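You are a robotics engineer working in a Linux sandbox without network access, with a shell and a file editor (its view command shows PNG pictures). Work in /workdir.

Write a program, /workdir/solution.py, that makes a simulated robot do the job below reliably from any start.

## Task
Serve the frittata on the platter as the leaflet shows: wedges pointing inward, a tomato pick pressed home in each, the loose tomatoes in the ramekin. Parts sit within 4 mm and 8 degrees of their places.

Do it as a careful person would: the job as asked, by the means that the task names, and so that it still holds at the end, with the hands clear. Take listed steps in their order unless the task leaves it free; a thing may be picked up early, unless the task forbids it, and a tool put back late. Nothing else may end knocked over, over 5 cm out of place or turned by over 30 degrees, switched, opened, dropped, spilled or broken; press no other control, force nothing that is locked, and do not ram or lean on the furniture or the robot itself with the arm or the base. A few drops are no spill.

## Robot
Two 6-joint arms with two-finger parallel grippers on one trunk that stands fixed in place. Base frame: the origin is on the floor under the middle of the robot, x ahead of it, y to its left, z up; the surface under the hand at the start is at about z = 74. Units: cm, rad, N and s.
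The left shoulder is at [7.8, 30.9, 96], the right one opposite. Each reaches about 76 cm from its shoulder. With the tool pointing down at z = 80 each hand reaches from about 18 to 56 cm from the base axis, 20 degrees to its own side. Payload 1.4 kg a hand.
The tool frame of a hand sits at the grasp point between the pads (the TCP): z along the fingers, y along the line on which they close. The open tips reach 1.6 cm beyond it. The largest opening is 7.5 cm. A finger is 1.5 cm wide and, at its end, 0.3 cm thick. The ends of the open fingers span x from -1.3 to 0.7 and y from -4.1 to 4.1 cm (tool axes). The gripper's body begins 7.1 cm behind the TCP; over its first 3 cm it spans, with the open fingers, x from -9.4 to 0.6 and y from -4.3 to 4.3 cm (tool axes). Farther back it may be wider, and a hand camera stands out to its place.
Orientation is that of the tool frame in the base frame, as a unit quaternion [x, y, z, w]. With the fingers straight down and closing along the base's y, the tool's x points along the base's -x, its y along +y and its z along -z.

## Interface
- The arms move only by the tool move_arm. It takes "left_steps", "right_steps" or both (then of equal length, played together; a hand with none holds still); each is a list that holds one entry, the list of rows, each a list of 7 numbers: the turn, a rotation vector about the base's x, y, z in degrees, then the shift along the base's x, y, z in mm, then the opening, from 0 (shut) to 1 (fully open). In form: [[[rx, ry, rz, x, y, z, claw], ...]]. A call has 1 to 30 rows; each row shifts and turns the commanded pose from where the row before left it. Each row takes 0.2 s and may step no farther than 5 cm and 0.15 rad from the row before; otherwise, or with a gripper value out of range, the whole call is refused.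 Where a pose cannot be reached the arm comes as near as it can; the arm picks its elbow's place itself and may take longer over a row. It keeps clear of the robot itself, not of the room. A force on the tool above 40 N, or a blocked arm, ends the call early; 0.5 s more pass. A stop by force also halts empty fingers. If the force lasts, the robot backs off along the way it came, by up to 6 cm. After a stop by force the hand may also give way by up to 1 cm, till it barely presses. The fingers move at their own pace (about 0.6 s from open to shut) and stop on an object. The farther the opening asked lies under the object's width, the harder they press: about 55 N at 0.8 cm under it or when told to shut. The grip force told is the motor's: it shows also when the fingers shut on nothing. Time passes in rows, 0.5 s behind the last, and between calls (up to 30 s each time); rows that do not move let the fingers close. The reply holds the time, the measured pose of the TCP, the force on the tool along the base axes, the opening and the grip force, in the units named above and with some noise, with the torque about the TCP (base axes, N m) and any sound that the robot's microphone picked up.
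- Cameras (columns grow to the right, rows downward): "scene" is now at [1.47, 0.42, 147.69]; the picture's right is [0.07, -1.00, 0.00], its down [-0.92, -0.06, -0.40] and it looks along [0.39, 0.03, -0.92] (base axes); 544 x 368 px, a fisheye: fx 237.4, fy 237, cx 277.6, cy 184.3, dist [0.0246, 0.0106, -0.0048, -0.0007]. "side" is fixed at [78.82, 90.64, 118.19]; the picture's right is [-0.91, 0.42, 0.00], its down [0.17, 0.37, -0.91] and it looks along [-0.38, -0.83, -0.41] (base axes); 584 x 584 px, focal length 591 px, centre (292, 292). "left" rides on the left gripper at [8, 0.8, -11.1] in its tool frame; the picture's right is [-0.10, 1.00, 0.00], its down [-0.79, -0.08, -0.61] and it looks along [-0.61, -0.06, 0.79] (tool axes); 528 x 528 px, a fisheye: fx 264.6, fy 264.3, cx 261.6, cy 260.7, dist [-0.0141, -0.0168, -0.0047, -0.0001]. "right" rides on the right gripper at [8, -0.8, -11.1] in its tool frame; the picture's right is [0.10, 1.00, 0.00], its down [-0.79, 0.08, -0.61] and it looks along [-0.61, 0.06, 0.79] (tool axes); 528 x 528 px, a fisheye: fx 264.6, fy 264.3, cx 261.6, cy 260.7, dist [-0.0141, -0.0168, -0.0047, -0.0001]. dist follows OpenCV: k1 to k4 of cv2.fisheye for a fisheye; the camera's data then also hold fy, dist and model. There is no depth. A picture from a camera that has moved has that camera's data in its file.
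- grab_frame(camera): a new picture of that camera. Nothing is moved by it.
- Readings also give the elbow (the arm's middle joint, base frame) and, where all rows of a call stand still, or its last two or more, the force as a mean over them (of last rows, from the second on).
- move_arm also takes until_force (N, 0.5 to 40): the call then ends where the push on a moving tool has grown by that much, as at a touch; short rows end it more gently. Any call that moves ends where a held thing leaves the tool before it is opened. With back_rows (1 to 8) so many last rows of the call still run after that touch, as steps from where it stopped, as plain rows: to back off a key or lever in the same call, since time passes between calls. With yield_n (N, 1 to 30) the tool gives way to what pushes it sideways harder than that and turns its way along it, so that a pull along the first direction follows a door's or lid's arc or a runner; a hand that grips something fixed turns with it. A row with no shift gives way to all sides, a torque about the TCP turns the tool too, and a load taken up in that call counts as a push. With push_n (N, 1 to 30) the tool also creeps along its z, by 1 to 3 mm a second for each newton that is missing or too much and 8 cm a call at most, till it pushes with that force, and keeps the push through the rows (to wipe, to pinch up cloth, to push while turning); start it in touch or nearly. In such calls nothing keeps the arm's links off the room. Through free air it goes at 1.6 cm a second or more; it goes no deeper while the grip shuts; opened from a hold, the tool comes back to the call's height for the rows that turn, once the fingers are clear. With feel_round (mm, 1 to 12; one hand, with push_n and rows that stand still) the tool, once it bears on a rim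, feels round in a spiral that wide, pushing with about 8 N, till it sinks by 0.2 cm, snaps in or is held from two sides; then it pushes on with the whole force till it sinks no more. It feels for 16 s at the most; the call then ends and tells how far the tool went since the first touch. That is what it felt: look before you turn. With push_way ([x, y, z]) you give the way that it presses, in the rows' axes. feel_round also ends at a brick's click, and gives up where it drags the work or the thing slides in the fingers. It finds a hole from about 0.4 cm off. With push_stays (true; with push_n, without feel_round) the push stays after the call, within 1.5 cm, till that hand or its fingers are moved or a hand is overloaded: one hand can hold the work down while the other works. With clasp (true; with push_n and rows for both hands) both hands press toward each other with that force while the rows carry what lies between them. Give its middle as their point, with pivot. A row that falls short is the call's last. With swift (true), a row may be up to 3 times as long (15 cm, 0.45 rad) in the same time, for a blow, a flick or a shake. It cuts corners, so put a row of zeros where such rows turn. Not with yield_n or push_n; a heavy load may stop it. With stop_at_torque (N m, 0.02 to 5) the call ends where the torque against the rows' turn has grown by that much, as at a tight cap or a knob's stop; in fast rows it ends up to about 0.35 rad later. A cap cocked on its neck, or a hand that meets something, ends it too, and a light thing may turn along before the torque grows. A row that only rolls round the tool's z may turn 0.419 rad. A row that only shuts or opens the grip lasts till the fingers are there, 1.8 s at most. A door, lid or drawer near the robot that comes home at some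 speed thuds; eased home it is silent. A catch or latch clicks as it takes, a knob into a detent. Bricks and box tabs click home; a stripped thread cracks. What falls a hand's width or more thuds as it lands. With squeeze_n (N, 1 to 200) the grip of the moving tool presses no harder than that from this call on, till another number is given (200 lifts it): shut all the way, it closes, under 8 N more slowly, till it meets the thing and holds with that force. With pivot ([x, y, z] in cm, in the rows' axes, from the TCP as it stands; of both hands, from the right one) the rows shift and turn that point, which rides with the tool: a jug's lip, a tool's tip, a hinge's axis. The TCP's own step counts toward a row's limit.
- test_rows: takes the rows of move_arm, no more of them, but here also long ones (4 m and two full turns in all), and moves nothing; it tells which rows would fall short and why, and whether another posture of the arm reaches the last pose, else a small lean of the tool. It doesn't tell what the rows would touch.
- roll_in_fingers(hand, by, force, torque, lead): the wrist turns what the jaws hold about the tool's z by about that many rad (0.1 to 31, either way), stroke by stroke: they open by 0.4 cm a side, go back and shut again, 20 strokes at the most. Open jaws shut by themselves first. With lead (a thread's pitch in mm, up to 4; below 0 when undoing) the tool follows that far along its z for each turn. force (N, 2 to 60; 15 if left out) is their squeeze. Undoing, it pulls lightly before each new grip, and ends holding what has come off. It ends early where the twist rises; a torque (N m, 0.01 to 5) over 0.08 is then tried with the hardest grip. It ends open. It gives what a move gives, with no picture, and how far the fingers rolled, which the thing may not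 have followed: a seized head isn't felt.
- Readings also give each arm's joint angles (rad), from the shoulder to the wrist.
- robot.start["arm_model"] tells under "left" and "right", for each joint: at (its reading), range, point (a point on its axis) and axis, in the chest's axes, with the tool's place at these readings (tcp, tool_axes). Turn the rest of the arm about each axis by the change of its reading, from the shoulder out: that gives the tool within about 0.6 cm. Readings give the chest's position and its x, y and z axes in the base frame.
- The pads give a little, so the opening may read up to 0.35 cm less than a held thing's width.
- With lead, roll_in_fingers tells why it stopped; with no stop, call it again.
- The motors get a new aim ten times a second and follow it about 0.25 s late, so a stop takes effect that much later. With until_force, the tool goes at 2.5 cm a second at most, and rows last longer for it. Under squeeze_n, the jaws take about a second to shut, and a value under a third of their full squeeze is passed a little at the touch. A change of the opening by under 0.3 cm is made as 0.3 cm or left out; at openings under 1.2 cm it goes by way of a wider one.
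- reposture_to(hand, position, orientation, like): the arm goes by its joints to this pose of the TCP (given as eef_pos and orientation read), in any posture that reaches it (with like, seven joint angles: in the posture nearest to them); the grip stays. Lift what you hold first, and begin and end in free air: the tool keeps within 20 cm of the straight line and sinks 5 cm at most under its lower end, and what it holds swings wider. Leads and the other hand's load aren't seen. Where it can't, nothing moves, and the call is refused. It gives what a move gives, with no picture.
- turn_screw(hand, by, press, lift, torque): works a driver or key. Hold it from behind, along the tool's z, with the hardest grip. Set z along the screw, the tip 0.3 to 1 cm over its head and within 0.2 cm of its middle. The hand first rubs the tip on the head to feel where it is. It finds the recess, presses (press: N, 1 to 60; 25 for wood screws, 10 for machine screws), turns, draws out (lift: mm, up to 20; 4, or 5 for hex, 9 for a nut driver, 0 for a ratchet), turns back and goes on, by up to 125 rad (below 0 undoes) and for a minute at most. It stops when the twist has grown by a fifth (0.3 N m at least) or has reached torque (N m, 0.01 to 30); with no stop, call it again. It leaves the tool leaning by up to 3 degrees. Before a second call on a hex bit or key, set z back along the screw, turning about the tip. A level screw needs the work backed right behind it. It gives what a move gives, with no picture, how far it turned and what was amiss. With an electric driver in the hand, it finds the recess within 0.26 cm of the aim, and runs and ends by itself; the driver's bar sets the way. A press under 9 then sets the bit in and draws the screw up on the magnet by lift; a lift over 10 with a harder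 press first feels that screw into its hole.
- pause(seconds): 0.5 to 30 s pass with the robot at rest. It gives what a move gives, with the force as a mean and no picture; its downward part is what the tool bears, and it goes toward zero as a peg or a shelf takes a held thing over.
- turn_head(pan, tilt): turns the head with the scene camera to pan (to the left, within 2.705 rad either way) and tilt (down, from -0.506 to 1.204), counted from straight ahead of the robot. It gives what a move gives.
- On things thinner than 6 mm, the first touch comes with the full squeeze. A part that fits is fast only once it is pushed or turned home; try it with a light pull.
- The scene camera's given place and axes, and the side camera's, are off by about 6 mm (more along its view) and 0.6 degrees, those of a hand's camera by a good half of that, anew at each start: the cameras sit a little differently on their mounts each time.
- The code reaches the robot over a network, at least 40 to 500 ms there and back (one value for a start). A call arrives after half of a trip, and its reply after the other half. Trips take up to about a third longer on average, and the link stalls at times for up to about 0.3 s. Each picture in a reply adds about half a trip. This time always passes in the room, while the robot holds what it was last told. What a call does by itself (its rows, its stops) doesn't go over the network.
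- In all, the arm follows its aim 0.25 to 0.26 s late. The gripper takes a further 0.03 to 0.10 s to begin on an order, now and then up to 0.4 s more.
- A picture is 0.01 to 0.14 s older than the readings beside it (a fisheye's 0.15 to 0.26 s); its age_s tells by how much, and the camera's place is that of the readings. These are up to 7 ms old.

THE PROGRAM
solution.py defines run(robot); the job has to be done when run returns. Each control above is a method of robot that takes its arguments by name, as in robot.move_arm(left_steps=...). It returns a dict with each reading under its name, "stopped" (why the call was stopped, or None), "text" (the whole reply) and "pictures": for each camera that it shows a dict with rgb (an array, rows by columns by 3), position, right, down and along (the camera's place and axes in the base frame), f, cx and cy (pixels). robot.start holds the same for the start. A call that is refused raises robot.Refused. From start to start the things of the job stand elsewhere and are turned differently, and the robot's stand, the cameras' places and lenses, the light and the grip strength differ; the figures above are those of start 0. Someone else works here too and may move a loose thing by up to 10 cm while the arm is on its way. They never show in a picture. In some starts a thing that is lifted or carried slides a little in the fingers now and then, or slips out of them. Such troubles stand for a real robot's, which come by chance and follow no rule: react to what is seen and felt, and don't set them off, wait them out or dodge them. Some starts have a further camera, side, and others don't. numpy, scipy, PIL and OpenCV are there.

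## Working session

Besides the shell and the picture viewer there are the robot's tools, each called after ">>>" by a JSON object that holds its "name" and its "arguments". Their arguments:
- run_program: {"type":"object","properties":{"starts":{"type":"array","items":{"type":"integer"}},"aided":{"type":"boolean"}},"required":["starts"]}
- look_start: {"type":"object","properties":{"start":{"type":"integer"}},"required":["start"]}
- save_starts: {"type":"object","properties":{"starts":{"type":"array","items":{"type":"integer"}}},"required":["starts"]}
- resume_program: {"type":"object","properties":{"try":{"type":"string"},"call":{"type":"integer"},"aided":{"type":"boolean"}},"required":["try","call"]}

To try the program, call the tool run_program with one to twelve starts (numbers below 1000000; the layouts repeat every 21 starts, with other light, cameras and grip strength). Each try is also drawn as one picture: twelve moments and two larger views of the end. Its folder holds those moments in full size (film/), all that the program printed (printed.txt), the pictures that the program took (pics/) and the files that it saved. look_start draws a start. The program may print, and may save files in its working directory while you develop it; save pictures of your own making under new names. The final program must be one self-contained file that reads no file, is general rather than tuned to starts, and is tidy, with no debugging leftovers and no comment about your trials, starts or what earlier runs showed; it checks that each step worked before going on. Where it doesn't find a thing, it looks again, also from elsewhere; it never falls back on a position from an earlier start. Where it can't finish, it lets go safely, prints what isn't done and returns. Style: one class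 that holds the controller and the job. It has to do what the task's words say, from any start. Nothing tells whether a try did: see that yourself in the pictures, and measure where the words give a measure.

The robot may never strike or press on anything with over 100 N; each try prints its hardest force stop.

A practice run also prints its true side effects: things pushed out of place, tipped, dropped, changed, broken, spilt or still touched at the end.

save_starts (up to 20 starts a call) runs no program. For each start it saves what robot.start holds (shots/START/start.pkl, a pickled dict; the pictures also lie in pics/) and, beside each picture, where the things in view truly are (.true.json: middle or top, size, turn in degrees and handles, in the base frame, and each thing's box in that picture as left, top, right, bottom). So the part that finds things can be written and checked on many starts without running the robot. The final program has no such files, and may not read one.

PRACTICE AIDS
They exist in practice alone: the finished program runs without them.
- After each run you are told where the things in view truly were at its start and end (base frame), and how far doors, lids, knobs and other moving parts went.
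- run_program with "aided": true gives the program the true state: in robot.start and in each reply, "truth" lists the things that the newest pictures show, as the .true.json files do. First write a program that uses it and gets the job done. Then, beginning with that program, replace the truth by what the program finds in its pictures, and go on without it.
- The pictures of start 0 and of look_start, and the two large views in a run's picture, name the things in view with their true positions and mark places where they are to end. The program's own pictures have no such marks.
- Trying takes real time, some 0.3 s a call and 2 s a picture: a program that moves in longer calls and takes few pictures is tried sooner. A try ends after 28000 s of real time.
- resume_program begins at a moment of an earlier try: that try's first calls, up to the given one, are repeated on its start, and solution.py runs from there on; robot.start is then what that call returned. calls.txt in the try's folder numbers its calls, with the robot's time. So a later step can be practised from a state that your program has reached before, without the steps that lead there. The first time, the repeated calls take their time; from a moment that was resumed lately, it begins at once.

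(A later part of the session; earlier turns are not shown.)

```bash
cd /workdir; cat src/b_wfind.py; cat src/c_room.py
```

```text
# ---------------------------------------------------------------- finding things

CELL = 0.4
TURN_TIE = 0.02
MAP = np.stack(np.meshgrid(np.arange(20, 90, CELL), np.arange(-64, 74, CELL), [TABLE], indexing="ij"), -1)[:, :, 0]
EVERYWHERE = np.ones(MAP.shape[:2], bool)
COUNTS = {"platter": 1, "board": 1, "holder": 1, "tray": 1, "ramekin": 1, "tomato": 4, "wedge": 6, "pick": 6}
FIXTURES = ("platter", "board", "holder", "tray")
# The heights above the table at which the origin of a thing lies when it rests flat.
RESTS = {"ramekin": (0, FLOOR), "tomato": (1.19, 1.19 + FLOOR, 1.59 + FLOOR), "pick": (1.19,), "wedge": (1.3, 1.3 + FLOOR, 2.5)}
LEAST_MATCH = {"wedge": 0.72, "tomato": 0.55, "ramekin": 0.6}
ON_ITS_SIDE = about(0, np.pi / 2) @ about(2, deg(15.6))
YAWS = about(2, deg(np.arange(0, 360, 10)))
# How a kind is searched for: the levels at which the views are merged, the heights of its origin, its rotations.
SEARCHES = {
    "platter": ((1.0,), (0,), YAWS[:1]), "ramekin": ((1.0, 2.6), (0,), YAWS[:1]), "board": ((1.1,), (0,), YAWS[:18]),
    "holder": ((2.3,), (0,), YAWS[:18]), "tray": ((0.5,), (0,), YAWS[:18]),
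    "tomato": (np.arange(1.2, 6, 0.8), np.arange(1.2, 6, 0.8), YAWS[:1]),
    "wedge": ((0.7, 1.9, 3.1, 4.3), (1.3, 2.5), np.concatenate([YAWS, YAWS @ ON_ITS_SIDE])),
}


def tie(thing, tilt, yaw, aside, height, anchor=None):
    """Says how well the pose of a thing is known."""
    thing.anchor = thing.pose if anchor is None else anchor
    thing.hold = np.diag(np.array([tilt, tilt, yaw, aside, aside, height]) ** -2.0)
    return thing


def make_thing(kind, frame):
    thing = Record(kind=kind, parts=SHAPES[kind], pose=frame, match=0.0, shown=0, due=0, sides=0, tries=0,
                   home=False, inspected=False, hole_seen=False)
    return tie(thing, *{"wedge": (0.2, 0.3, 2, 0.8), "pick": (0.3, 0.3, 2, 0.8), "tomato": (0.01, 0.01, 2, 0.8),
                        "ramekin": (0.03, 0.01, 2, 0.4)}.get(kind, (0.002, 0.2, 3, 0.02)))


def let_rest(thing, height=0.8):
    """Ties a thing to the surface under it if it seems to lie flat on it, and else loosely to its height."""
    rests = TABLE + np.array(RESTS.get(thing.kind, [0]))
    rest = rests[np.argmin(np.abs(rests - thing.pose[2, 3]))]
    rolls = thing.kind in ("tomato", "pick")
    if thing.kind == "pick":
        # Its knob lies on the table at the lowest.
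        axis, slope = thing.pose[:3, 2], -0.26 - 0.3 * max(thing.pose[2, 3] - rests[0], 0)
        if axis[2] < slope:
            thing.pose = pose(turn_between(axis, polar(heading(axis)) + slope * UP) @ rot(thing.pose), pos(thing.pose))
    tilt, yaw = {"tomato": (0.001, 0.001), "ramekin": (0.05, 0.001), "platter": (0.05, 0.001)}.get(thing.kind, (0.3, 0.3))
    near = abs(rest - max(thing.pose[2, 3], rests[0])) < (0.4 if thing.kind == "ramekin" else 0.22)
    if near and (rolls or thing.pose[2, 2] > np.cos(deg(4))):
        level = rot(thing.pose) if rolls else about(2, heading(thing.pose[:3, 0]))
        return tie(thing, tilt if rolls else 0.003, yaw, 2, 0.03, pose(level, [*thing.pose[:2, 3], rest]))
    return tie(thing, tilt, yaw, 2, height)


def fall(thing):
    """How far a thing falls when it is let go."""
    rests = TABLE + np.array(RESTS[thing.kind])
    return 0 if on_its_side(thing) else thing.pose[2, 3] - rests[rests < thing.pose[2, 3] + 0.3].max(initial=rests[0])


def table_colour(views):
    """The colour of the table in one camera; most of the near half of the map is bare."""
    colours = []
    for view in views:
        pixels, seen = in_sight(view, MAP[5:105:3, 50:290:3])
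        colours.append(sample(view.colour, pixels[seen]))
    return np.median(np.concatenate(colours), 0)


def shares(views, points, tint, blockers=()):
    """The share of the views that show a tint at each point; near and steep views count most."""
    total, weights = 0, 1e-4
    for view in views:
        pixels, seen = in_sight(view, points, blockers)
        away, colour = points - pos(view.eye), sample(view.colour, pixels) - view.arm.table
        weight = seen * (np.abs(away[..., 2]) + 2) / norm(away) ** 2
        total, weights = total + weight * np.interp(colour @ TINTS[tint], RAMPS[tint], (0, 1)), weights + weight
    return total / weights


def likely_poses(layers, kind, rotations, heights):
    """Poses at which a shape fills a volume of shares, with little around it: clusters of rivals, best first."""
    part = SHAPES[kind][0]
    steps = CELL * np.arange(-int(part.size / CELL) - 4, int(part.size / CELL) + 5)
    patch = np.stack(np.meshgrid(steps, steps, [0], indexing="ij"), -1)[:, :, 0]
    frames, scores = [], []
    for rotation, height in itertools.product(rotations, heights):
        local = np.array([patch + (level - height) * UP for level in layers]) @ rotation
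        depth = (local @ part.planes[:, :3].T + part.planes[:, 3]).max(-1)
        inside, around = (depth < 0) & (depth > -3), (depth > 0.2) & (depth < 1.3)
        around &= (np.array(list(layers)) > height + (part.points @ rotation[2]).min())[:, None, None]
        if inside.any():
            kernels = inside / inside.sum() - 0.8 * around / around.sum()
            scores.append(sum(cv2.filter2D(share, -1, kernel, borderType=cv2.BORDER_CONSTANT) for share, kernel in zip(layers.values(), kernels)))
            frames.append(pose(rotation, height * UP))
    scores, frames = np.array(scores), np.array(frames)
    best = scores.max(0)
    tops = np.argwhere((best == ndimage.maximum_filter(best, 7)) & (best > 0.1))
    clusters = []
    for i, j in sorted(tops, key=lambda top: -best[tuple(top)]):
        window = np.s_[max(i - 5, 0):i + 6, max(j - 5, 0):j + 6]
        local = scores[:, window[0], window[1]].reshape(len(frames), -1)
        rivals = []
        for k in np.argsort(-local.max(1)):
            frame = shifted(frames[k], MAP[window].reshape(-1, 3)[local[k].argmax()])
            if local[k].max() < 0.75 * best[i, j] or len(rivals) == 4:
                break
            if all(norm(twist_to(frame, rival) * [2, 2, 2, 0.6, 0.6, 1]) > 1 for rival in rivals):
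                rivals.append(frame)
        clusters.append(rivals)
    return clusters


def pick_through(views, centre, blockers=()):
    """The pose of a pick with its tomato here that best explains the green around it, and how green that is."""
    yaw, rise = grid(deg(np.arange(0, 360, 10)), deg([-90, -65, -40, -15, 10, 35, 60, 90]))
    frames = pose(about(2, yaw) @ about(1, np.pi / 2 - rise), centre)
    slices = apply(frames, np.vstack([ring(1.1, -1.55, 12), ring(0.5, -1.8, 4)]))
    green = shares(views, slices, "green", [*blockers, (SHAPES["tomato"][0], frames[0])]).mean(-1)
    return frames[green.argmax()], green.max()


def fitted(views, kind, frames, others):
    """The thing that fits the views best, from these first guesses at its pose."""
    rivals = []
    for frame in frames:
        rivals.append(make_thing(kind, frame))
        if kind in FIXTURES:
            adjust(views, rivals[-1:], (6, 4), others, reach=24)
        adjust(views, rivals[-1:], (4, 2, 1.2), others, reach=6)
        if rivals[-1].match > 0.8:
            break
    return max(rivals, key=lambda thing: thing.match * thing.shown ** 0.25)


def candidates(views, kind, known=(), area=EVERYWHERE):
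    """Clusters of poses in an area of the map at which the views suggest a further thing of this kind."""
    (levels, heights, rotations), tint = SEARCHES[kind], SHAPES[kind][0].tint
    blockers = [(part, frame) for part, frame in parts_of(known) if part.tint in (tint, "blue")]
    layers = {level: np.zeros(area.shape, np.float32) for level in levels}
    for level, layer in layers.items():
        layer[area] = shares(views, MAP[area] + level * UP, tint, blockers)
    return likely_poses(layers, kind, rotations, heights)


def find_things(views, known, area=EVERYWHERE):
    """The things in the views that are not among the known ones."""
    things = list(known)
    for kinds in (("ramekin",), ("wedge",), ("board",), ("holder",), ("tray",), ("tomato", "pick")):
        clusters = candidates(views, kinds[0], things, area) if any(missing(things, kind) for kind in kinds) else []
        for rivals in clusters[:40]:
            if any(missing(things, kind) for kind in kinds) and not taken(things, kinds[0], rivals[0]):
                thing = fitted(views, kinds[0], rivals, things)
                if "pick" in kinds:
                    frame, green = pick_through(views, pos(thing.pose), parts_of(things))
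                    thing = fitted(views, "pick", [frame], things) if green > 0.35 else thing
                if missing(things, thing.kind) and plausible(views, thing, things):
                    thing.pose = let_rest(thing).anchor
                    things.append(thing)
    return things[len(known):]


def missing(things, kind):
    return COUNTS[kind] - sum(thing.kind == kind or (kind == "pick" and pierced(thing)) for thing in things)


def taken(things, kind, frame):
    """Whether a thing of this kind would lie in one of the things."""
    middle = apply(frame, [SHAPES[kind][0].middle])
    size, round_thing = SHAPES[kind][0].size, kind in ("tomato", "pick")
    return any(distance_to(thing, middle)[0] < (0.9 if round_thing else 0.2)
               or (thing.kind == kind and norm(pos(thing.pose) - pos(frame)) < 0.6 * size)
               for thing in things if round_thing or thing.kind not in ("tomato", "pick"))


def plausible(views, thing, others):
    """Whether a fitted thing lies on the edges, is filled with its tint and has a place of its own."""
    part = thing.parts[0]
    inner = apply(thing.pose, part.middle + 0.75 * (part.points - part.middle))
    filled = shares(views, inner, part.tint, parts_of(others)).mean() if thing.kind in ("wedge", "tomato") else 1
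    return (thing.match > LEAST_MATCH.get(thing.kind, 0.5) and thing.sides > 1 and filled > 0.55
            and -0.5 < apply(thing.pose, part.points)[:, 2].min() - TABLE < (5.5 if thing.kind == "pick" else 4)
            and not taken(others, thing.kind, thing.pose))


def align_ribs(views, platter, others):
    """Turns the model of the platter onto its ribs, which show as light strips between dark lines. Faint ones tell only of a large turn."""
    turns = deg(np.arange(-31, 31.1, 0.5))
    rib, radius = grid(np.arange(6) * SECTOR, np.arange(6.0, 13.5))
    tops, aside = radius[:, None] * polar(turns[:, None] + rib) + 1.2 * UP, 0.4 * polar(turns[:, None] + rib + np.pi / 2)
    contrast = 0
    for view in views:
        pixels, seen = in_sight(view, apply(platter.pose, np.array([tops, tops + aside, tops - aside])), parts_of(others))
        middle, left, right = sample(view.colour, pixels)[..., 2]
        contrast += (np.clip(2 * np.minimum(middle - left, middle - right), -0.1, 0.4) * seen.all(0)).sum(1)
    (found,), (strength,) = peaks(contrast[None], turns)
    if strength > 3 or (strength > 1 and abs(found) > deg(4.5)):
        platter.pose = platter.pose @ pose(about(2, found), np.zeros(3))


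def hole_depth(views, frame, others):
    """How much darker than its surroundings the spot of the hole is on a wedge in this pose; 0 if no view shows it."""
    spots = HOLE + np.vstack([[0, 0, 0], ring(0.13, 0, 6)])[:, None] + np.vstack([[0, 0, 0], ring(0.55, 0, 8)])
    total, weights = 0, 0.02
    for view in views:
        pixels, seen = in_sight(view, apply(frame, spots), parts_of(others))
        light, away = sample(view.colour, pixels)[..., 2], pos(view.eye) - apply(frame, HOLE)
        weight = seen.all() * max(unit(away) @ frame[:3, 2] - 0.25, 0) * (20 / norm(away)) ** 2
        total, weights = total + weight * (np.percentile(light[:, 1:], 25, axis=1) - light[:, 0]).max(), weights + weight
    return total / weights


def among(thing, things):
    return any(thing is other for other in things)


def but(things, *left_out):
    return [thing for thing in things if not among(thing, left_out)]


def hold_still(thing, loose, leeway=0.1):
    """Ties a thing to its pose, so that a single view moves it across the line of sight but not along it."""
    if loose:
        return let_rest(thing, min(4 * leeway, 0.8))
    if thing.kind in FIXTURES:
        return tie(thing, 0.001, 0.001, leeway, 0.01, let_rest(thing).anchor)
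    return tie(thing, 0.2 * leeway, 0.2 * leeway, leeway, 0.05)


def held_by_sides(thing, tool):
    return thing.kind == "wedge" and apply(inverse(thing.pose) @ tool, PAD)[2] < PICK_SEAT[2] - 0.7


def pin_depth(thing, view):
    """Ties the turn of what is between a hand's pads and its distance from the camera; one picture may tell too little of them."""
    pad = apply(view.tool, PAD)
    sight = unit(pad - pos(view.eye))
    lever = np.r_[np.cross(pad - pos(thing.pose), sight), sight]
    thing.hold = thing.hold + np.outer(lever, lever) / 0.03 ** 2 + np.diag([1, 1, 1, 0, 0, 0]) / TURN_TIE ** 2
    return thing


def find_platter(views, things, arms):
    """Fits the platter and the arms' flaws to the views, where it was or else where they suggest; tells whether it is there."""
    known = [thing for thing in things if thing.kind == "platter"]
    for platter in known or [make_thing("platter", rivals[0]) for rivals in candidates(views, "platter")[:6]]:
        adjust(views, [platter], (6, 4, 2.5, 1.5), but(things, platter), reach=30, arms=arms)
        if known or (platter.match > 0.45 and platter.sides > 3):
            things[:] = [platter, *but(things, platter)]
            return True
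        for arm in arms:
            arm.flaws = arm.flaw_mean
        remount(views)
    return False


def make_out(views, things, arms):
    """Adds what the views show to the things; the better the things are known, the better the arms' flaws are."""
    for _ in range(4 if find_platter(views, things, arms) else 0):
        new = find_things(views, things)
        things += new
        rough = [thing for thing in things if thing.kind in FIXTURES[1:]]
        for widths in (2, 1.2, 1), (1,):
            adjust(views, [let_rest(thing) for thing in but(things, *rough)], widths, rough, arms=arms)
        adjust(views, rough, (3, 2, 1.2), but(things, *rough), reach=6)
        if not new or not any(missing(things, kind) for kind in COUNTS):
            break


def vanished(thing, things):
    """Whether the last fit of a known thing had it in sight and did not find it, or found one of the others."""
    if thing.kind not in FIXTURES and taken(but(things, thing), thing.kind, thing.pose):
        return True
    return thing.due > 16 and thing.match < 0.6 * LEAST_MATCH.get(thing.kind, 0.6)


def clearly_seen(thing):
    return thing.shown > 14 and thing.match > 0.8 * LEAST_MATCH.get(thing.kind, 0.6)


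def still_there(views, things, arms):
    """Those of the things that the views show where they were."""
    if things:
        adjust(views, [hold_still(thing, False) for thing in things], (3, 1.5), arms=arms)
    for thing in things:
        adjust(views, [hold_still(thing, thing.kind == "tomato" or not thing.home)], (3, 1.5), but(things, thing), reach=6)
        if vanished(thing, things):
            things = but(things, thing)
    return things


# ---------------------------------------------------------------- obstacles

TALL = 30.0
BODY_MIDDLE, BODY_HALF = np.array([0.0, 0.0, 80.0]), np.array([18.0, 46.5, 9.0])


def unknown_heights():
    """What is taken for granted before the survey: the room above the middle of the table is free."""
    return np.where((MAP[..., 0] > 72) | (MAP[..., 1] < -43.5), TALL, 8.0)


def strangeness(view, things):
    """For each pixel, from 0 to 1: how unlike wood its colour is, and the same with dark patches counted in."""
    yellow, red, light = np.moveaxis(view.colour - view.arm.table, -1, 0)
    coloured = np.max([-yellow / 0.14, -red / 0.07, (yellow - np.maximum(red, 0)) / 0.2, red / 0.35], 0)
    dark = cv2.morphologyEx(light, cv2.MORPH_BLACKHAT, np.ones((35, 35))) / 0.4
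    known = np.zeros(light.shape, np.uint8)
    for part, frame in parts_of(things):
        cv2.fillPoly(known, [np.int32(project(view, apply(frame, outline(part, apply(inverse(frame), pos(view.eye)))[0])))], 1)
    return np.clip(2 * np.dstack([coloured, np.maximum(coloured, dark)]) - 1.3, 0, 1) * (1 - cv2.dilate(known, np.ones((5, 5))))[..., None]


def map_heights(views, things):
    """The height of whatever else stands on the table: up to where many views see bare wood through it."""
    heights, left = np.zeros(MAP.shape[:2] + (2,)), np.ones(MAP.shape[:2], bool)
    for part, frame in parts_of(things):
        spots = (apply(frame, part.points) - MAP[0, 0])[:, 1::-1] / CELL
        left &= cv2.fillConvexPoly(np.zeros(left.shape), cv2.convexHull(np.int32(spots.round())), 1) == 0
    left = np.dstack([ndimage.binary_erosion(left, iterations=2, border_value=1)] * 2)
    blockers = parts_of(thing for thing in things if thing.kind in ("ramekin", "wedge"))
    images = [strangeness(view, things) for view in views]
    for level in np.r_[0.8:8:0.8, 9:TALL:2]:
        cells = left[..., 1].copy()
        points, covered, total, weights = MAP[cells] + level * UP, 0, 0, 1e-4
        for view, image in zip(views, images):
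            pixels, seen = in_sight(view, points, blockers)
            weight = (seen / norm(points - pos(view.eye)))[:, None]
            total, weights = total + weight * sample(image, pixels), weights + weight
            covered += in_sight(view, points)[1][:, None]
        left[cells] &= np.where(covered > 1, total > 0.6 * weights, unknown_heights()[cells][:, None] > level)
        left = ndimage.binary_opening(left, np.ones((2, 2, 1)))
        heights[left] = level + (0.8 if level < 8 else 2)
    # The robot's own body shows behind the map's near edge. What is merely dark and flat is a shadow.
    heights[:10] = heights[10]
    return np.where(heights[..., 1] > 3.5, heights[..., 1], heights[..., 0])


def distance_field(heights):
    """The distance to the nearest obstacle, up to 7 cm, in layers above the table."""
    flat = np.array([cv2.distanceTransform((heights <= z).astype(np.uint8), cv2.DIST_L2, 5) for z in np.arange(0, TALL, CELL)])
    flat = np.clip((flat - 1) * CELL, -CELL, 7)
    field = flat.copy()
    for i in range(1, int(7 / CELL)):
        field[i:] = np.minimum(field[i:], np.hypot(flat[:-i], (i - 0.5) * CELL))
    return np.moveaxis(field, 0, -1)


def room_around(scene, points, radii=0.0):
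    """The distance from points or spheres to the mapped obstacles, the robot's body, the things and the table.

    The table's top is known best of all, so it counts as a little farther off than it is.
    """
    flat = points.reshape(-1, 3)
    room = ndimage.map_coordinates(scene.field, ((flat - MAP[0, 0]) / CELL).T, order=1, mode="nearest")
    room = np.minimum(room, (np.abs(flat - BODY_MIDDLE) - BODY_HALF).max(1) - 1.5)
    low = np.flatnonzero(flat[:, 2] < TABLE + 13)
    for thing in scene.things:
        span = max(norm(part.middle) + part.size for part in thing.parts) + 4
        near = low[norm(flat[low] - pos(thing.pose)) < span]
        room[near] = np.minimum(room[near], distance_to(thing, flat[near]))
    return np.minimum(room.reshape(points.shape[:-1]) - radii, np.maximum(2 * (points[..., 2] - radii - TABLE) + 0.1, -1))


def clearance(scene, arm, q, gap, load=None):
    """For each posture, the least room around the hand, the links and the points of a load, given in the tool's frame.

    The other arm counts as parked.
    """
    tools, (links, radii) = tool_pose(arm, q), link_spheres(arm, q)
    points, radii = [hand_points(tools, gap), links], np.r_[HAND[:, 3], radii]
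    if load is not None:
        points, radii = points + [apply(tools, load)], np.r_[radii, np.zeros(len(load))]
    return np.minimum(room_around(scene, np.concatenate(points, -2), radii).min(-1), apart(arm_spheres(arm, q), arm.rival) - 6.5)


def apart(spheres, other_spheres):
    (mine, my_radii), (theirs, their_radii) = spheres, other_spheres
    return (norm(mine[..., :, None, :] - theirs[..., None, :, :]) - my_radii[:, None] - their_radii).min((-1, -2))
```

```bash
cd /workdir; cat src/d_plan.py
```

```text
# ---------------------------------------------------------------- planning

HOVER = 4.5
TILTS = deg(np.r_[-45:30:7.5, 30:48:4, 49:60:2])
FLIPS = np.array([0, np.pi])
RIM_GAP = 2.0
CORNERS = 3.85
FLARE = deg(15)


def strain(arm, q):
    """What speaks against postures for coming near a joint's stop or the end of the reach; infinite beyond it.

    A plan that is made with an empty hand keeps some room for how the grasp turns out.
    """
    room = joint_room(arm, q) + 0.05 * bool(arm.load)
    return np.where(room < 0, np.inf, 12 * np.maximum(0.25 - room, 0) ** 2 + 5 * np.maximum(0.8 - q[..., 2], 0) ** 2)


def crowding(room):
    return np.where(room < 0.05, np.inf, 6 * np.maximum(0.8 - room, 0) ** 2)


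def raised(arm, tool, height):
    """The pose from which the hand comes down to this one. A wedge comes tip first, past the ramekin's flaring rim."""
    if not arm.load:
        return backed(tool, height)
    return shifted(tool, height * (UP + 0.3 * (arm.load.kind == "wedge") * rot(tool) @ arm.held[:3, 0]))


def entry_strain(arm, tools):
    above = strain(arm, joint_angles(arm, backed(tools, HOVER)))
    return strain(arm, joint_angles(arm, tools)) + 0.3 * (np.minimum(above, 10) if arm.load else above)


def entry_room(scene, arm, tools, gaps):
    """The least room around the hand on its way down to these poses; the fingertips alone rule out most of them."""
    gaps = gaps + np.zeros(len(tools))
    room = room_around(scene, hand_points(tools, gaps, HAND[HAND[:, 2] > 0])).min(-1)
    for height in 0, 1, 2.5:
        k = room > -0.1
        room[k] = np.minimum(room[k], clearance(scene, arm, joint_angles(arm, backed(tools[k], height)), gaps[k]) + 0.15 * height)
    return room


def without(scene, *things):
    return Record(things=but(scene.things, *things), field=scene.field, lane=scene.lane)


def cheapest(costs, surcharge):
    """The index and the total of the best choice, where the surcharge is too slow to be reckoned for all."""
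    order = np.argsort(costs)[:np.isfinite(costs).sum()]
    best, least = None, np.inf
    for first in range(0, len(order), 200):
        chunk = order[first:first + 200]
        if costs[chunk[0]] >= least - 0.05:
            break
        totals = costs[chunk] + surcharge(chunk)
        if totals.min() < least:
            best, least = chunk[totals.argmin()], totals.min()
    return best, least


def on_its_side(thing):
    return thing.kind == "wedge" and abs(thing.pose[2, 2]) < 0.6


def tip_angle(held):
    """How far a held pick's tip points from the fingers' way toward the camera."""
    return np.arctan2(-held[..., 0, 2], -held[..., 2, 2])


def pinches_slice(held):
    """Whether fingers that close on a pick's tomato would meet the slice under it first."""
    x, y, z = np.moveaxis(apply(held, ring(1.33, -1.28, 24)), -1, 0)
    front, back = (np.interp(-z, -FINGER[:, 0], FINGER[:, i]) for i in (1, 2))
    return ((np.abs(y) > 1.1) & (z < 1.7) & (x < front + 0.1) & (x > back - 0.1)).any(-1)


def grasps(thing):
    """Poses of the tool that take hold of a thing, its width there, the openings to come with, and what speaks against each."""
    at, banks, shallow = pos(thing.pose), deg(np.arange(-32, 33, 8)), 0
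    if thing.kind == "ramekin":
        around, spare, flip, skew, bank, tilt = grid(deg(np.arange(0, 360, 15)), [2.2], FLIPS, deg([-30, -15, 0, 15, 30]), 2 * banks[2:-2], TILTS)
        seats = pose(about(2, around) @ about(0, -FLARE), at + 3.8 * polar(around + np.pi / 2) + 2.2 * UP)
        widths, costs = 0.4, (skew / 0.3) ** 2 + (bank / 0.25) ** 2
    elif on_its_side(thing):
        spare, flip, skew, bank, tilt = grid([1.9], FLIPS, deg([-12, 0, 12]), banks[1:-1], TILTS)
        seats = pose(about(2, heading(thing.pose[:3, 2]) + np.pi / 2), apply(thing.pose, [2.1, 0.7 * np.sign(thing.pose[2, 1]), 0]))
        widths, costs = 2.5, (skew / 0.25) ** 2 + (bank / 0.22) ** 2
    elif thing.kind == "wedge":
        # A wedge is safest between its two corners. Its tapered sides may slide out; there the fingers bear with
        # that edge of theirs which is nearest to the wide end.
        along, rise, spare, flip, skew, bank, tilt = grid([0.6, 1.4, 2.3, CORNERS], [0, 0.4], [1.4, 2.3], FLIPS, deg([-10, 0, 10]), banks[1:-1], TILTS)
        edges = apply(placed(tool_rotation(flip, 0 * bank, tilt), PAD, (rise - 0.1)[:, None] * UP), FINGER_EDGES)
        high, low = (np.where(edges[..., 2] < level, edges[..., 0], -9).max(1) for level in (1.1, 0.1))
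        bearing = np.where(along < CORNERS, high, np.mean(edges[..., 0], 1, where=edges[..., 2] < 1.1))
        seats = thing.pose @ pose(np.eye(3), np.c_[along - bearing, 0 * along, rise - 0.1])
        widths = 2.85 + 0.56 * along
        costs = (skew / 0.2) ** 2 + (bank / 0.22) ** 2 + rise + (along < CORNERS) * (2 + (along - 1.4) ** 2 + 2 * (high - low) ** 2)
    elif thing.kind == "tomato":
        rise, shallow, spare, flip, skew, bank, tilt = grid([0, 0.2, 0.35], [0, 1], [0.8, 1.6], FLIPS, deg(np.arange(-90, 90, 10)), banks, TILTS)
        seats, widths, costs = pose(np.eye(3), at + rise[:, None] * UP), 2.3, (bank / 0.4) ** 2 + (rise / 0.25) ** 2
    else:
        # A pick is taken by its tomato or else by its slice. On the thin stick the fingers would land with their full squeeze.
        spot, rise, spare, flip, skew, bank, tilt = grid(range(4), [0, 0.25], [0.9, 1.7], FLIPS, deg(np.arange(-40, 41, 10)), banks, TILTS)
        along, shallow, widths, costs = np.array([[0, 0, 2.3, 0], [0.3, 0, 2.3, 0.3], [0.2, 1, 2.3, 4], [-0.6, 0, 2.62, 2]])[spot].T
        skew *= 1 + thing.pose[2, 2] ** 2
        seats = pose(about(2, heading(thing.pose[:3, 2])), at + np.outer(along, thing.pose[:3, 2]) + rise[:, None] * UP)
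        costs = costs + (bank / 0.4) ** 2
    tools = seats @ placed(tool_rotation(flip + skew, bank, tilt), PAD + np.outer(shallow, FINGERTIP - PAD), np.zeros(3))
    if thing.kind == "pick":
        lift = np.maximum(TABLE + 0.03 - hand_points(tools, widths + spare, HAND[HAND[:, 2] > 1.5])[..., 2].min(1), 0)
        tools, rise = shifted(tools, np.outer(lift, UP)), rise + lift
        held = inverse(tools) @ thing.pose
        costs += (held[:, 1, 2] / 0.25) ** 2 + np.where(rise < 0.55, (rise / 0.25) ** 2, np.inf) + 2 * (along >= 0) * pinches_slice(held)
    return Record(tools=tools, widths=widths + 0 * spare, gaps=widths + spare, costs=costs + 3 * shallow + 0.5 * (tilt - 0.25) ** 2)


def has_shifted(thing, before):
    """Whether a thing lies so differently that a grasp does not fit any more; a pick's lean does not matter."""
    tilt = 5 * (thing.kind != "pick")
    return norm(twist_to(before, thing.pose) * [tilt, tilt, 5, 1, 1, 1]) > 1.2


def plan_grasp(scene, arm, thing, places=None, limit=np.inf):
    """The best grasp from which the thing can go to one of the places; with none given, a pick is to be pivoted."""
    options = grasps(thing)
    costs = options.costs + entry_strain(arm, options.tools)
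    able = costs < limit
    tools, gaps, costs = options.tools[able], options.gaps[able], costs[able]
    holds, ends = inverse(thing.pose) @ tools, tools.copy()
    if places:
        onward = np.full(len(tools), np.inf)
        for frame, cost in zip(places.frames, places.costs):
            totals = cost + strain(arm, joint_angles(arm, frame @ holds))
            ends[totals < onward], onward = frame @ holds[totals < onward], np.minimum(onward, totals)
        costs = costs + onward
    elif thing.kind == "pick":
        held = inverse(holds)
        costs[(tip_angle(held) < deg(40)) | (tip_angle(held) > MOST_TIP_ANGLE - deg(8)) | (np.abs(held[:, 1, 2]) > 0.3) | (norm(pos(held) - PAD) > 0.45)] = np.inf

    def surcharge(k):
        extra = crowding(entry_room(scene, arm, tools[k], gaps[k]))
        if places and places.firm:
            free = np.isfinite(extra)
            extra[free] += crowding(entry_room(without(scene, thing), arm, ends[k[free]], gaps[k[free]]) + 0.1)
        return extra

    best, cost = cheapest(np.where(costs < limit, costs, np.inf), surcharge)
    return None if cost >= limit else Record(arm=arm, thing=thing, tool=tools[best], gap=gaps[best], width=options.widths[able][best], cost=cost)


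def choice(frames, costs=0.0, firm=True):
    """Places to which a thing may go; if they are not firm, there are more of their kind."""
    return Record(frames=frames, costs=costs + np.zeros(len(frames)), firm=firm)


def plan_release(scene, arm, places):
    """The best of the places for what the hand holds, and how wide to open there."""
    place, spare = grid(np.arange(len(places.frames)), [1.8, 1.2, 0.7])
    tools = places.frames[place] @ inverse(arm.held)
    costs = places.costs[place] + entry_strain(arm, tools) + 0.5 * (1.8 - spare) ** 2
    costs += 0.7 * np.abs(joint_angles(arm, shifted(tools, HOVER * UP)) - arm.reading).max(1)
    best, cost = cheapest(costs, lambda k: crowding(entry_room(scene, arm, tools[k], arm.gap + spare[k]) + 0.1))
    return None if best is None else Record(frame=places.frames[place[best]], gap=arm.gap + spare[best], cost=cost)


def on_platter(platter, angle, radius, height):
    return platter.pose @ pose(about(2, angle), radius * polar(angle) + height * UP)


def slots(platter):
    return on_platter(platter, (np.arange(6) + 0.5) * SECTOR, WEDGE_PLACE, FLOOR + 1.3)


def nearest_slot(platter, wedge):
    return min(slots(platter), key=lambda slot: norm(pos(slot) - pos(wedge.pose)))


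def ramekin_places(platter):
    return choice(on_platter(platter, deg(np.arange(0.0, 360, 10)), 0, FLOOR))


def tomato_places(arm, platter, ramekin, tomatoes):
    """Places in the ramekin beside the tomatoes there: the leaflet's square, from the far side, and as low as can be."""
    angle, drop = grid(deg(np.arange(0, 360, 15)), [0.1, 0.5, 0.9, 1.3, 1.8])
    spots = pos(ramekin.pose) + 1.75 * polar(angle + heading(platter.pose[:3, 0])) + (1.58 + drop[:, None]) * UP
    costs = 0.6 * drop ** 2 + 2 * np.sin(2 * angle) ** 2 - 0.15 * (norm(spots[:, :2] - arm.base[:2]) - norm(pos(ramekin.pose)[:2] - arm.base[:2]))
    for tomato in tomatoes:
        away = spots - pos(tomato.pose)
        costs += np.where(norm(away) < 2.4, np.inf, 4 * np.maximum(2.5 - norm(away[:, :2]), 0) ** 2)
    spot, yaw, bank, tilt = grid(np.flatnonzero(np.isfinite(costs)), deg(np.arange(-60, 61, 20)), deg([-15, 0, 15]), deg(np.arange(10, 46, 7)))
    rotations = tool_rotation(heading(pos(ramekin.pose) - arm.base) + yaw, bank, tilt)
    return choice(pose(rotations @ rot(arm.held), spots[spot]), costs[spot] + bank ** 2)


def levelled(thing):
    """The rotation nearest to the thing's in which it lies at rest."""
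    axis = thing.pose[:3, 2]
    if thing.kind == "pick":
        return turn_between(axis, polar(heading(axis)) - 0.08 * UP) @ rot(thing.pose)
    if on_its_side(thing):
        faces = SHAPES["wedge"][0].planes[:, :3] @ rot(thing.pose).T
        return turn_between(faces[faces[:, 2].argmin()], -UP) @ rot(thing.pose)
    return turn_between(axis, UP * np.sign(axis[2])) @ rot(thing.pose)


def topples(thing):
    """Whether a thing that is let go in this pose falls over."""
    return thing.kind in ("wedge", "pick") and norm(twist_to(thing.pose, pose(levelled(thing), pos(thing.pose)))) > deg(16)


def ways_to_lie(thing):
    """The rotations in which a thing may be laid down, and what speaks against each.

    A wedge on its side is best leant so far that it falls flat, once the face with its hole is known.
    """
    level = levelled(thing)
    if on_its_side(thing) and thing.hole_seen:
        leant = turn(np.outer(deg([62, 54]), np.cross(level[:, 2], UP))) @ level
        return np.array([*leant, level, rot(thing.pose)]), np.array([0, 1, 8, 14])
    return np.array([level, rot(thing.pose)]), np.array([0, 8])


def spare_places(scene, arm, user, thing, count=3):
    """Free places on the table where an arm can lay a thing so that it is handy for the arm that is to use it."""
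    x, y = grid(np.arange(25, 68, 2.0), np.arange(-50, 53, 2.0))
    spots, scene, size = np.c_[x, y, TABLE + 0 * x], without(scene, thing), norm(corners(thing)).max()
    low, high = (room_around(scene, spots[:, None] + np.vstack([ring(0, z, 1), ring(size / 2, z, 8), ring(size, z, 16)])).min(1) for z in (0.6, 2.5))
    costs = np.where(low < 0.9, 400, 0.5 * (5.1 - high) ** 2) + 0.02 * norm(spots - pos(thing.pose)) + 2 * (x < 26)
    for base, weight in (arm.base, 0.3), (user.base, 1.5):
        costs += weight * (np.maximum(np.abs(norm(spots[:, :2] - base[:2]) - 38) - 4, 0) / 4) ** 2
    costs += np.interp(norm(spots[:, None] - scene.lane).min(1) - RIM - size, [1.6, 2, 3.5, 5.5], [200, 4, 1, 0])
    best = np.argsort(costs)[:min(4 * count, max((costs < 400).sum(), 1)):4]
    ways, drawbacks = ways_to_lie(thing)
    spot, yaw, way = grid(best, deg(np.arange(0, 360, 15)), range(len(ways)))
    rotations = about(2, yaw) @ ways[way]
    frames = pose(rotations, spots[spot] + (0.03 - (rotations[:, 2] @ corners(thing).T).min(1))[:, None] * UP)
    # A wedge that lies crosswise can be taken from either end; a pick is best taken from beyond its tip.
    outward = heading(spots[spot] - user.base)
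    off = {"wedge": wrap(heading(rotations[:, :, 0]) + np.pi / 2 - outward, np.pi),
           "pick": wrap(heading(rotations[:, :, 2]) - outward)}.get(thing.kind, 0)
    return choice(frames, costs[spot] - costs[best[0]] + 2 * off ** 2 + drawbacks[way], firm=False)


# How a long thing is swung: its long axis, the spot on it that is pushed, the point that it swings about,
# how far beside the spot the fingertips come down, and at which heights from it.
SHOVES = {"wedge": (0, -2.6, 2.7, 2.6, (0, 0.6)), "pick": (2, -3.1, 5.6, 0.85, (-0.4,))}


def plan_shove(scene, arm, thing):
    """A push with the shut fingertips that swings the tip of a wedge or a pick round to where it can be taken."""
    axis, spot, hinge, beside, rises = SHOVES[thing.kind]
    level = placed(about(2, heading(thing.pose[:3, axis])), [spot, 0, 0], pos(thing.pose) + spot * thing.pose[:3, axis])
    yaw, bank, tilt = grid(heading(pos(thing.pose) - arm.base) + deg(np.arange(-90, 91, 15)), deg([-30, -15, 0, 15, 30]), TILTS)
    plans = []
    for side, sweep, rise in itertools.product((1, -1), (1.5, 3), rises):
        start, end = apply(level, [[spot, beside * side, rise], [spot, -sweep * side, rise]])
        swing = placed(about(2, side * np.arctan((sweep + 1) / (hinge - spot))), [hinge, 0, 0], [hinge, 0, 0])
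        after = level @ swing @ inverse(level) @ thing.pose
        starts, ends = (placed(tool_rotation(yaw, bank, tilt), FINGERTIP, point) for point in (start, end))
        off = wrap(heading(after[:3, axis]) - heading(pos(after) - arm.base), np.pi)
        costs = entry_strain(arm, starts) + entry_strain(arm, ends) + bank ** 2 + 0.5 * tilt ** 2 + 2 * off ** 2
        costs += 0.3 * (norm(pos(after) - arm.base) - norm(pos(thing.pose) - arm.base))
        costs += 3 * max(1.5 - room_around(without(scene, thing), apply(after, corners(thing)).clip([0, -99, TABLE + 2])).min(), 0)
        best, cost = cheapest(costs, lambda k: crowding(entry_room(scene, arm, starts[k], 0.0))
                              + crowding(entry_room(without(scene, thing), arm, ends[k], 0.0)))
        if best is not None:
            plans.append(Record(thing=thing, start=starts[best], end=ends[best], after=after, cost=cost))
    return min(plans, key=lambda plan: plan.cost, default=None)


def workplace(scene, arms, platter):
    """A place for the platter at which both arms reach all over it."""
    spots = np.stack(grid(np.arange(41.5, 50, 0.5), platter.pose[1, 3] + np.arange(-3, 3.1, 0.5), [TABLE]), -1)
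    fixed = without(scene, platter, *(thing for thing in scene.things if thing.kind not in FIXTURES))
    room = room_around(fixed, spots[:, None] + ring(RIM, 1, 48)).min(1)
    costs = 8 * np.maximum(2 - room, 0) ** 2 + 0.02 * sum(norm(spots - arm.base) ** 2 for arm in arms)
    return spots[costs.argmin()]


def plan_slide(scene, arm, platter, way):
    """The best pinch on the rim with which a hand can draw the platter along a way, or else push it."""
    behind, off, flip, lean, tilt = grid(FLIPS, deg(np.arange(-12, 13, 3)), FLIPS, deg([0, 10, 20, 30]), deg(np.arange(-40, 41, 10)))
    around = heading(way) + behind + off
    seats = pose(about(2, around - np.pi / 2) @ about(0, -lean), pos(platter.pose) + 14.12 * polar(around) + 1.03 * UP)
    tools = seats @ placed(tool_rotation(flip, 0 * flip, tilt), FINGERTIP, np.zeros(3))
    costs = entry_strain(arm, tools) + entry_strain(arm, shifted(tools, way)) + 3 * (lean - 0.45) ** 2 + tilt ** 2 + 20 * off ** 2 + behind
    around_it = without(scene, platter, *(thing for thing in scene.things if rides(platter, thing)))
    best, cost = cheapest(costs, lambda k: crowding(0.15 + np.minimum(entry_room(scene, arm, tools[k], RIM_GAP),
                                                                      entry_room(around_it, arm, shifted(tools[k], way), RIM_GAP))))
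    return None if best is None else Record(arm=arm, tool=tools[best], cost=cost)


PEG = np.array([0.1, 0.0, 0.7])
PEG_RADIUS = 3.1
# A pick is turned in the fingers until its tip leans by this much from their way. Beyond the most, the helping hand has no room.
TIP_ANGLE, MOST_TIP_ANGLE = deg(41), deg(132)


def peg_poses(tool, held, rotation, angles, backs=0.0):
    """Poses of the helping hand whose shut fingertips lie across the stick of a held pick at these angles, or so far short of it."""
    angles, backs = np.broadcast_arrays(np.atleast_1d(angles), backs)
    offsets = PEG_RADIUS * np.stack([np.sin(angles), np.full(len(angles), -held[1, 2]), np.cos(angles)], -1)
    return placed(rotation, PEG + np.outer(backs, UP), apply(tool, pos(held) + offsets))


def plan_pivot(scene, arm, helper):
    """Where the two hands meet to turn a pick: the holding hand's pose and the helping hand's rotation."""
    spots = np.stack(grid(np.arange(34, 45, 2), np.arange(-16, 1, 2), TABLE + np.arange(10, 20)), -1)
    yaw = heading(spots - helper.base)
    tools = placed(tool_rotation(yaw + np.pi / 2, 0 * yaw, deg(10) + 0 * yaw), PAD, spots)
    rotations = about(2, yaw) @ about(1, deg(-65)) @ about(2, -np.pi / 2) @ DOWNWARD
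    pegs = joint_angles(helper, np.array([peg_poses(tool, arm.held, rotation, deg([150, 90, 30])) for tool, rotation in zip(tools, rotations)]))
    q = joint_angles(arm, tools)
    costs = strain(arm, q) + strain(helper, pegs).max(1) + 0.15 * spots[:, 2] + 0.004 * norm(spots[:, :2] - [41, -6]) ** 2
    swept = PAD + np.vstack([ring(4, 0, 12)[:, [0, 2, 1]]])
    best, _ = cheapest(costs, lambda k: crowding(np.minimum(clearance(scene, arm, q[k], arm.gap, swept),
                                                            clearance(scene, helper, pegs[k], 0.0).min(1)) - 1.5))
    if best is None:
        raise RuntimeError("no room to turn the pick")
    return tools[best], rotations[best]


def pick_places(wedge, held):
    """Poses of a held pick that stands pressed home in a wedge."""
    upright = turn_between(held[:3, 2], UP) @ rot(held)
    return choice(pose(about(2, deg(np.arange(0, 360, 6))) @ upright, apply(wedge.pose, PICK_SEAT)))


def off_midline(thing, held):
    """How far the middle of a held thing, where the pads touch it, lies to one side of the tool's axis."""
    axis = {"wedge": held[:3, 0], "pick": held[:3, 2]}.get(thing.kind, np.zeros(3))
    return held[1, 3] + axis[1] * (axis @ (PAD - pos(held)))


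def centred(arm, thing, held):
    """The pose of a thing in the hand, kept near the middle between the fingers, where good pictures have shown that to be."""
    aside = off_midline(thing, held) - np.median(arm.midlines)
    return held if thing.kind == "ramekin" else shifted(held, [0, np.clip(aside, -0.08, 0.08) - aside, 0])


def squared(ramekin, tool):
    """The pose into which the pads turn a ramekin, so that its wall lies flat between them."""
    pad, closing = apply(tool, PAD), tool[:3, 1]
    normal = rot(ramekin.pose) @ (polar(heading(apply(inverse(ramekin.pose), pad))) - np.tan(FLARE) * UP)
    return placed(turn_between(normal, closing * np.sign(closing @ normal)), pad, pad) @ ramekin.pose


def load_points(arm):
    """The corners of what the hand holds, in the tool's frame."""
    if arm.load:
        return apply(arm.held, np.vstack([part.points[::1 + len(part.points) // 20] for part in arm.load.parts]))
    return None


def detours(arm, start, goal):
    """Lists of postures that end at the goal: the direct way first, then higher ones and ones nearer to the robot."""
    def lifted(q, up, back):
        return joint_angles(arm, shifted(tool_pose(arm, q), up * UP - back * polar(q[0])))

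    yield [goal]
    for up, back in ((3, 0), (6, 0), (6, 6), (12, 4), (16, 14)):
        yield [lifted((start + goal) / 2, up, back), goal]
        yield [lifted(start, up, back), lifted(goal, up, back), goal]
        yield [lifted(start, up, back), lifted((start + goal) / 2, up + 3, back + 8), lifted(goal, up, back), goal]


def postures(start, stations):
    return np.vstack([np.linspace(a, b, int(3 + np.abs(b - a).max() / 0.03)) for a, b in zip([start, *stations], stations)])


def plan_way(scene, arm, start, goal, gap):
    """Postures that lead to the goal clear of everything: the first of the usual ways that does, or the best one bent at random."""
    load, random, ends = load_points(arm), np.random.default_rng(), np.array([start, goal])
    at_ends, room = clearance(scene, arm, ends, gap, load) - 0.15, min(-0.15, joint_room(arm, ends).min() - 0.02)

    def lack(stations, wanted=2.0, slope=0.3):
        """By how much each posture falls short of the wanted clearance, which is less near a crowded end."""
        path = postures(start, stations)
        needed = (at_ends + slope * norm(pos(tool_pose(arm, path))[:, None] - pos(tool_pose(arm, ends)))).min(1).clip(None, wanted)
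        return np.maximum(needed - clearance(scene, arm, path, gap, load), 0) + 10 * np.maximum(room - joint_room(arm, path), 0)

    ways = []
    for stations in detours(arm, start, goal):
        ways.append((norm(lack(stations)), stations))
        if ways[-1][0] == 0:
            return stations
    least, best = min((way for way in ways if len(way[1]) == 4), key=lambda way: way[0])
    for _ in range(400):
        bend = random.normal(0, random.choice([0.05, 0.15]), (4, 6)) * random.integers(0, 2, (4, 1)) * [[1], [1], [1], [0]]
        least, best = min((least, best), (norm(lack(best + bend)), best + bend), key=lambda way: way[0])
        if least < 0.2:
            break
    if lack(best, 0.8, 0.05).max() > 0.1:
        raise RuntimeError("no free way for the %s arm" % arm.name)
    return best


def viewpoint(scene, arm, point, earlier=(), wanted=UP, distances=(6, 10)):
    """A posture from which the hand's camera looks at a point, from another side than the earlier views did."""
    yaw, bank, tilt, aside, ahead = grid(heading(point - arm.base) + deg(np.arange(-100, 101, 20)), deg([-30, -15, 0, 15, 30]),
                                         deg(np.arange(-30, 46, 15)), [2.5, 7], distances)
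    tools = placed(tool_rotation(yaw, bank, tilt), np.c_[aside, 0 * aside, ahead], point)
    q, sights = joint_angles(arm, tools), unit(pos(tools @ arm.seat) - point)
    costs = 4 * (1 - sights @ wanted) + 0.3 * np.abs(q - arm.reading).max(1) + 0.05 * ahead + strain(arm, q)
    costs[pos(tools)[:, 2] - point[2] < 0.6 * distances[0]] = np.inf
    for view in earlier:
        costs += 3 * np.exp(-(norm(sights - unit(pos(view.eye) - point)) / 0.45) ** 2)
    best, _ = cheapest(costs, lambda k: crowding(clearance(scene, arm, q[k], FULL_GAP, load_points(arm)) - 1.2))
    if best is None:
        raise RuntimeError("no place to look from")
    return q[best]


def in_place(things, platter, thing):
    """Whether a thing is where the leaflet shows it; a wedge is set anew for less than would undo that."""
    served = [other for other in things if other.home]
    if thing.kind == "tomato":
        spots = [apply(inverse(other.pose), pos(thing.pose)) for other in served if other.kind == "ramekin"]
        return any(norm(spot[:2]) < 2.8 and spot[2] < 2.6 for spot in spots)
    if thing.kind == "pick":
        return False
    # The ramekin is centred by its ring as soon as it stands on the floor, and a bare wedge is trued up when it is pierced.
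    places, tolerance = ramekin_places(platter).frames, 0.45
    if thing.kind == "wedge":
        places, tolerance = slots(platter), (0.2 if pierced(thing) else 0.26) + 0.015 * thing.tries + 0.06 * thing.home
    errors = np.array([twist_to(place, thing.pose) for place in places])
    return bool(((norm(errors[:, 3:5]) < tolerance) & (np.abs(errors[:, 5]) < 0.4) & (norm(errors[:, :3]) < deg(6))).any())


def rides(platter, thing):
    return thing is not platter and norm(apply(inverse(platter.pose) @ thing.pose, corners(thing))[:, :2]).max() < RIM


def rim_gap(thing, places):
    """How near the platter's rim comes to a thing if the platter is at these places."""
    return norm((apply(thing.pose, corners(thing))[:, None] - places)[..., :2]).min() - RIM


def in_the_way(thing, lane):
    return rim_gap(thing, lane[-1]) < 1.2 or rim_gap(thing, lane) < min(rim_gap(thing, lane[0]) - 1, 0.5)
```

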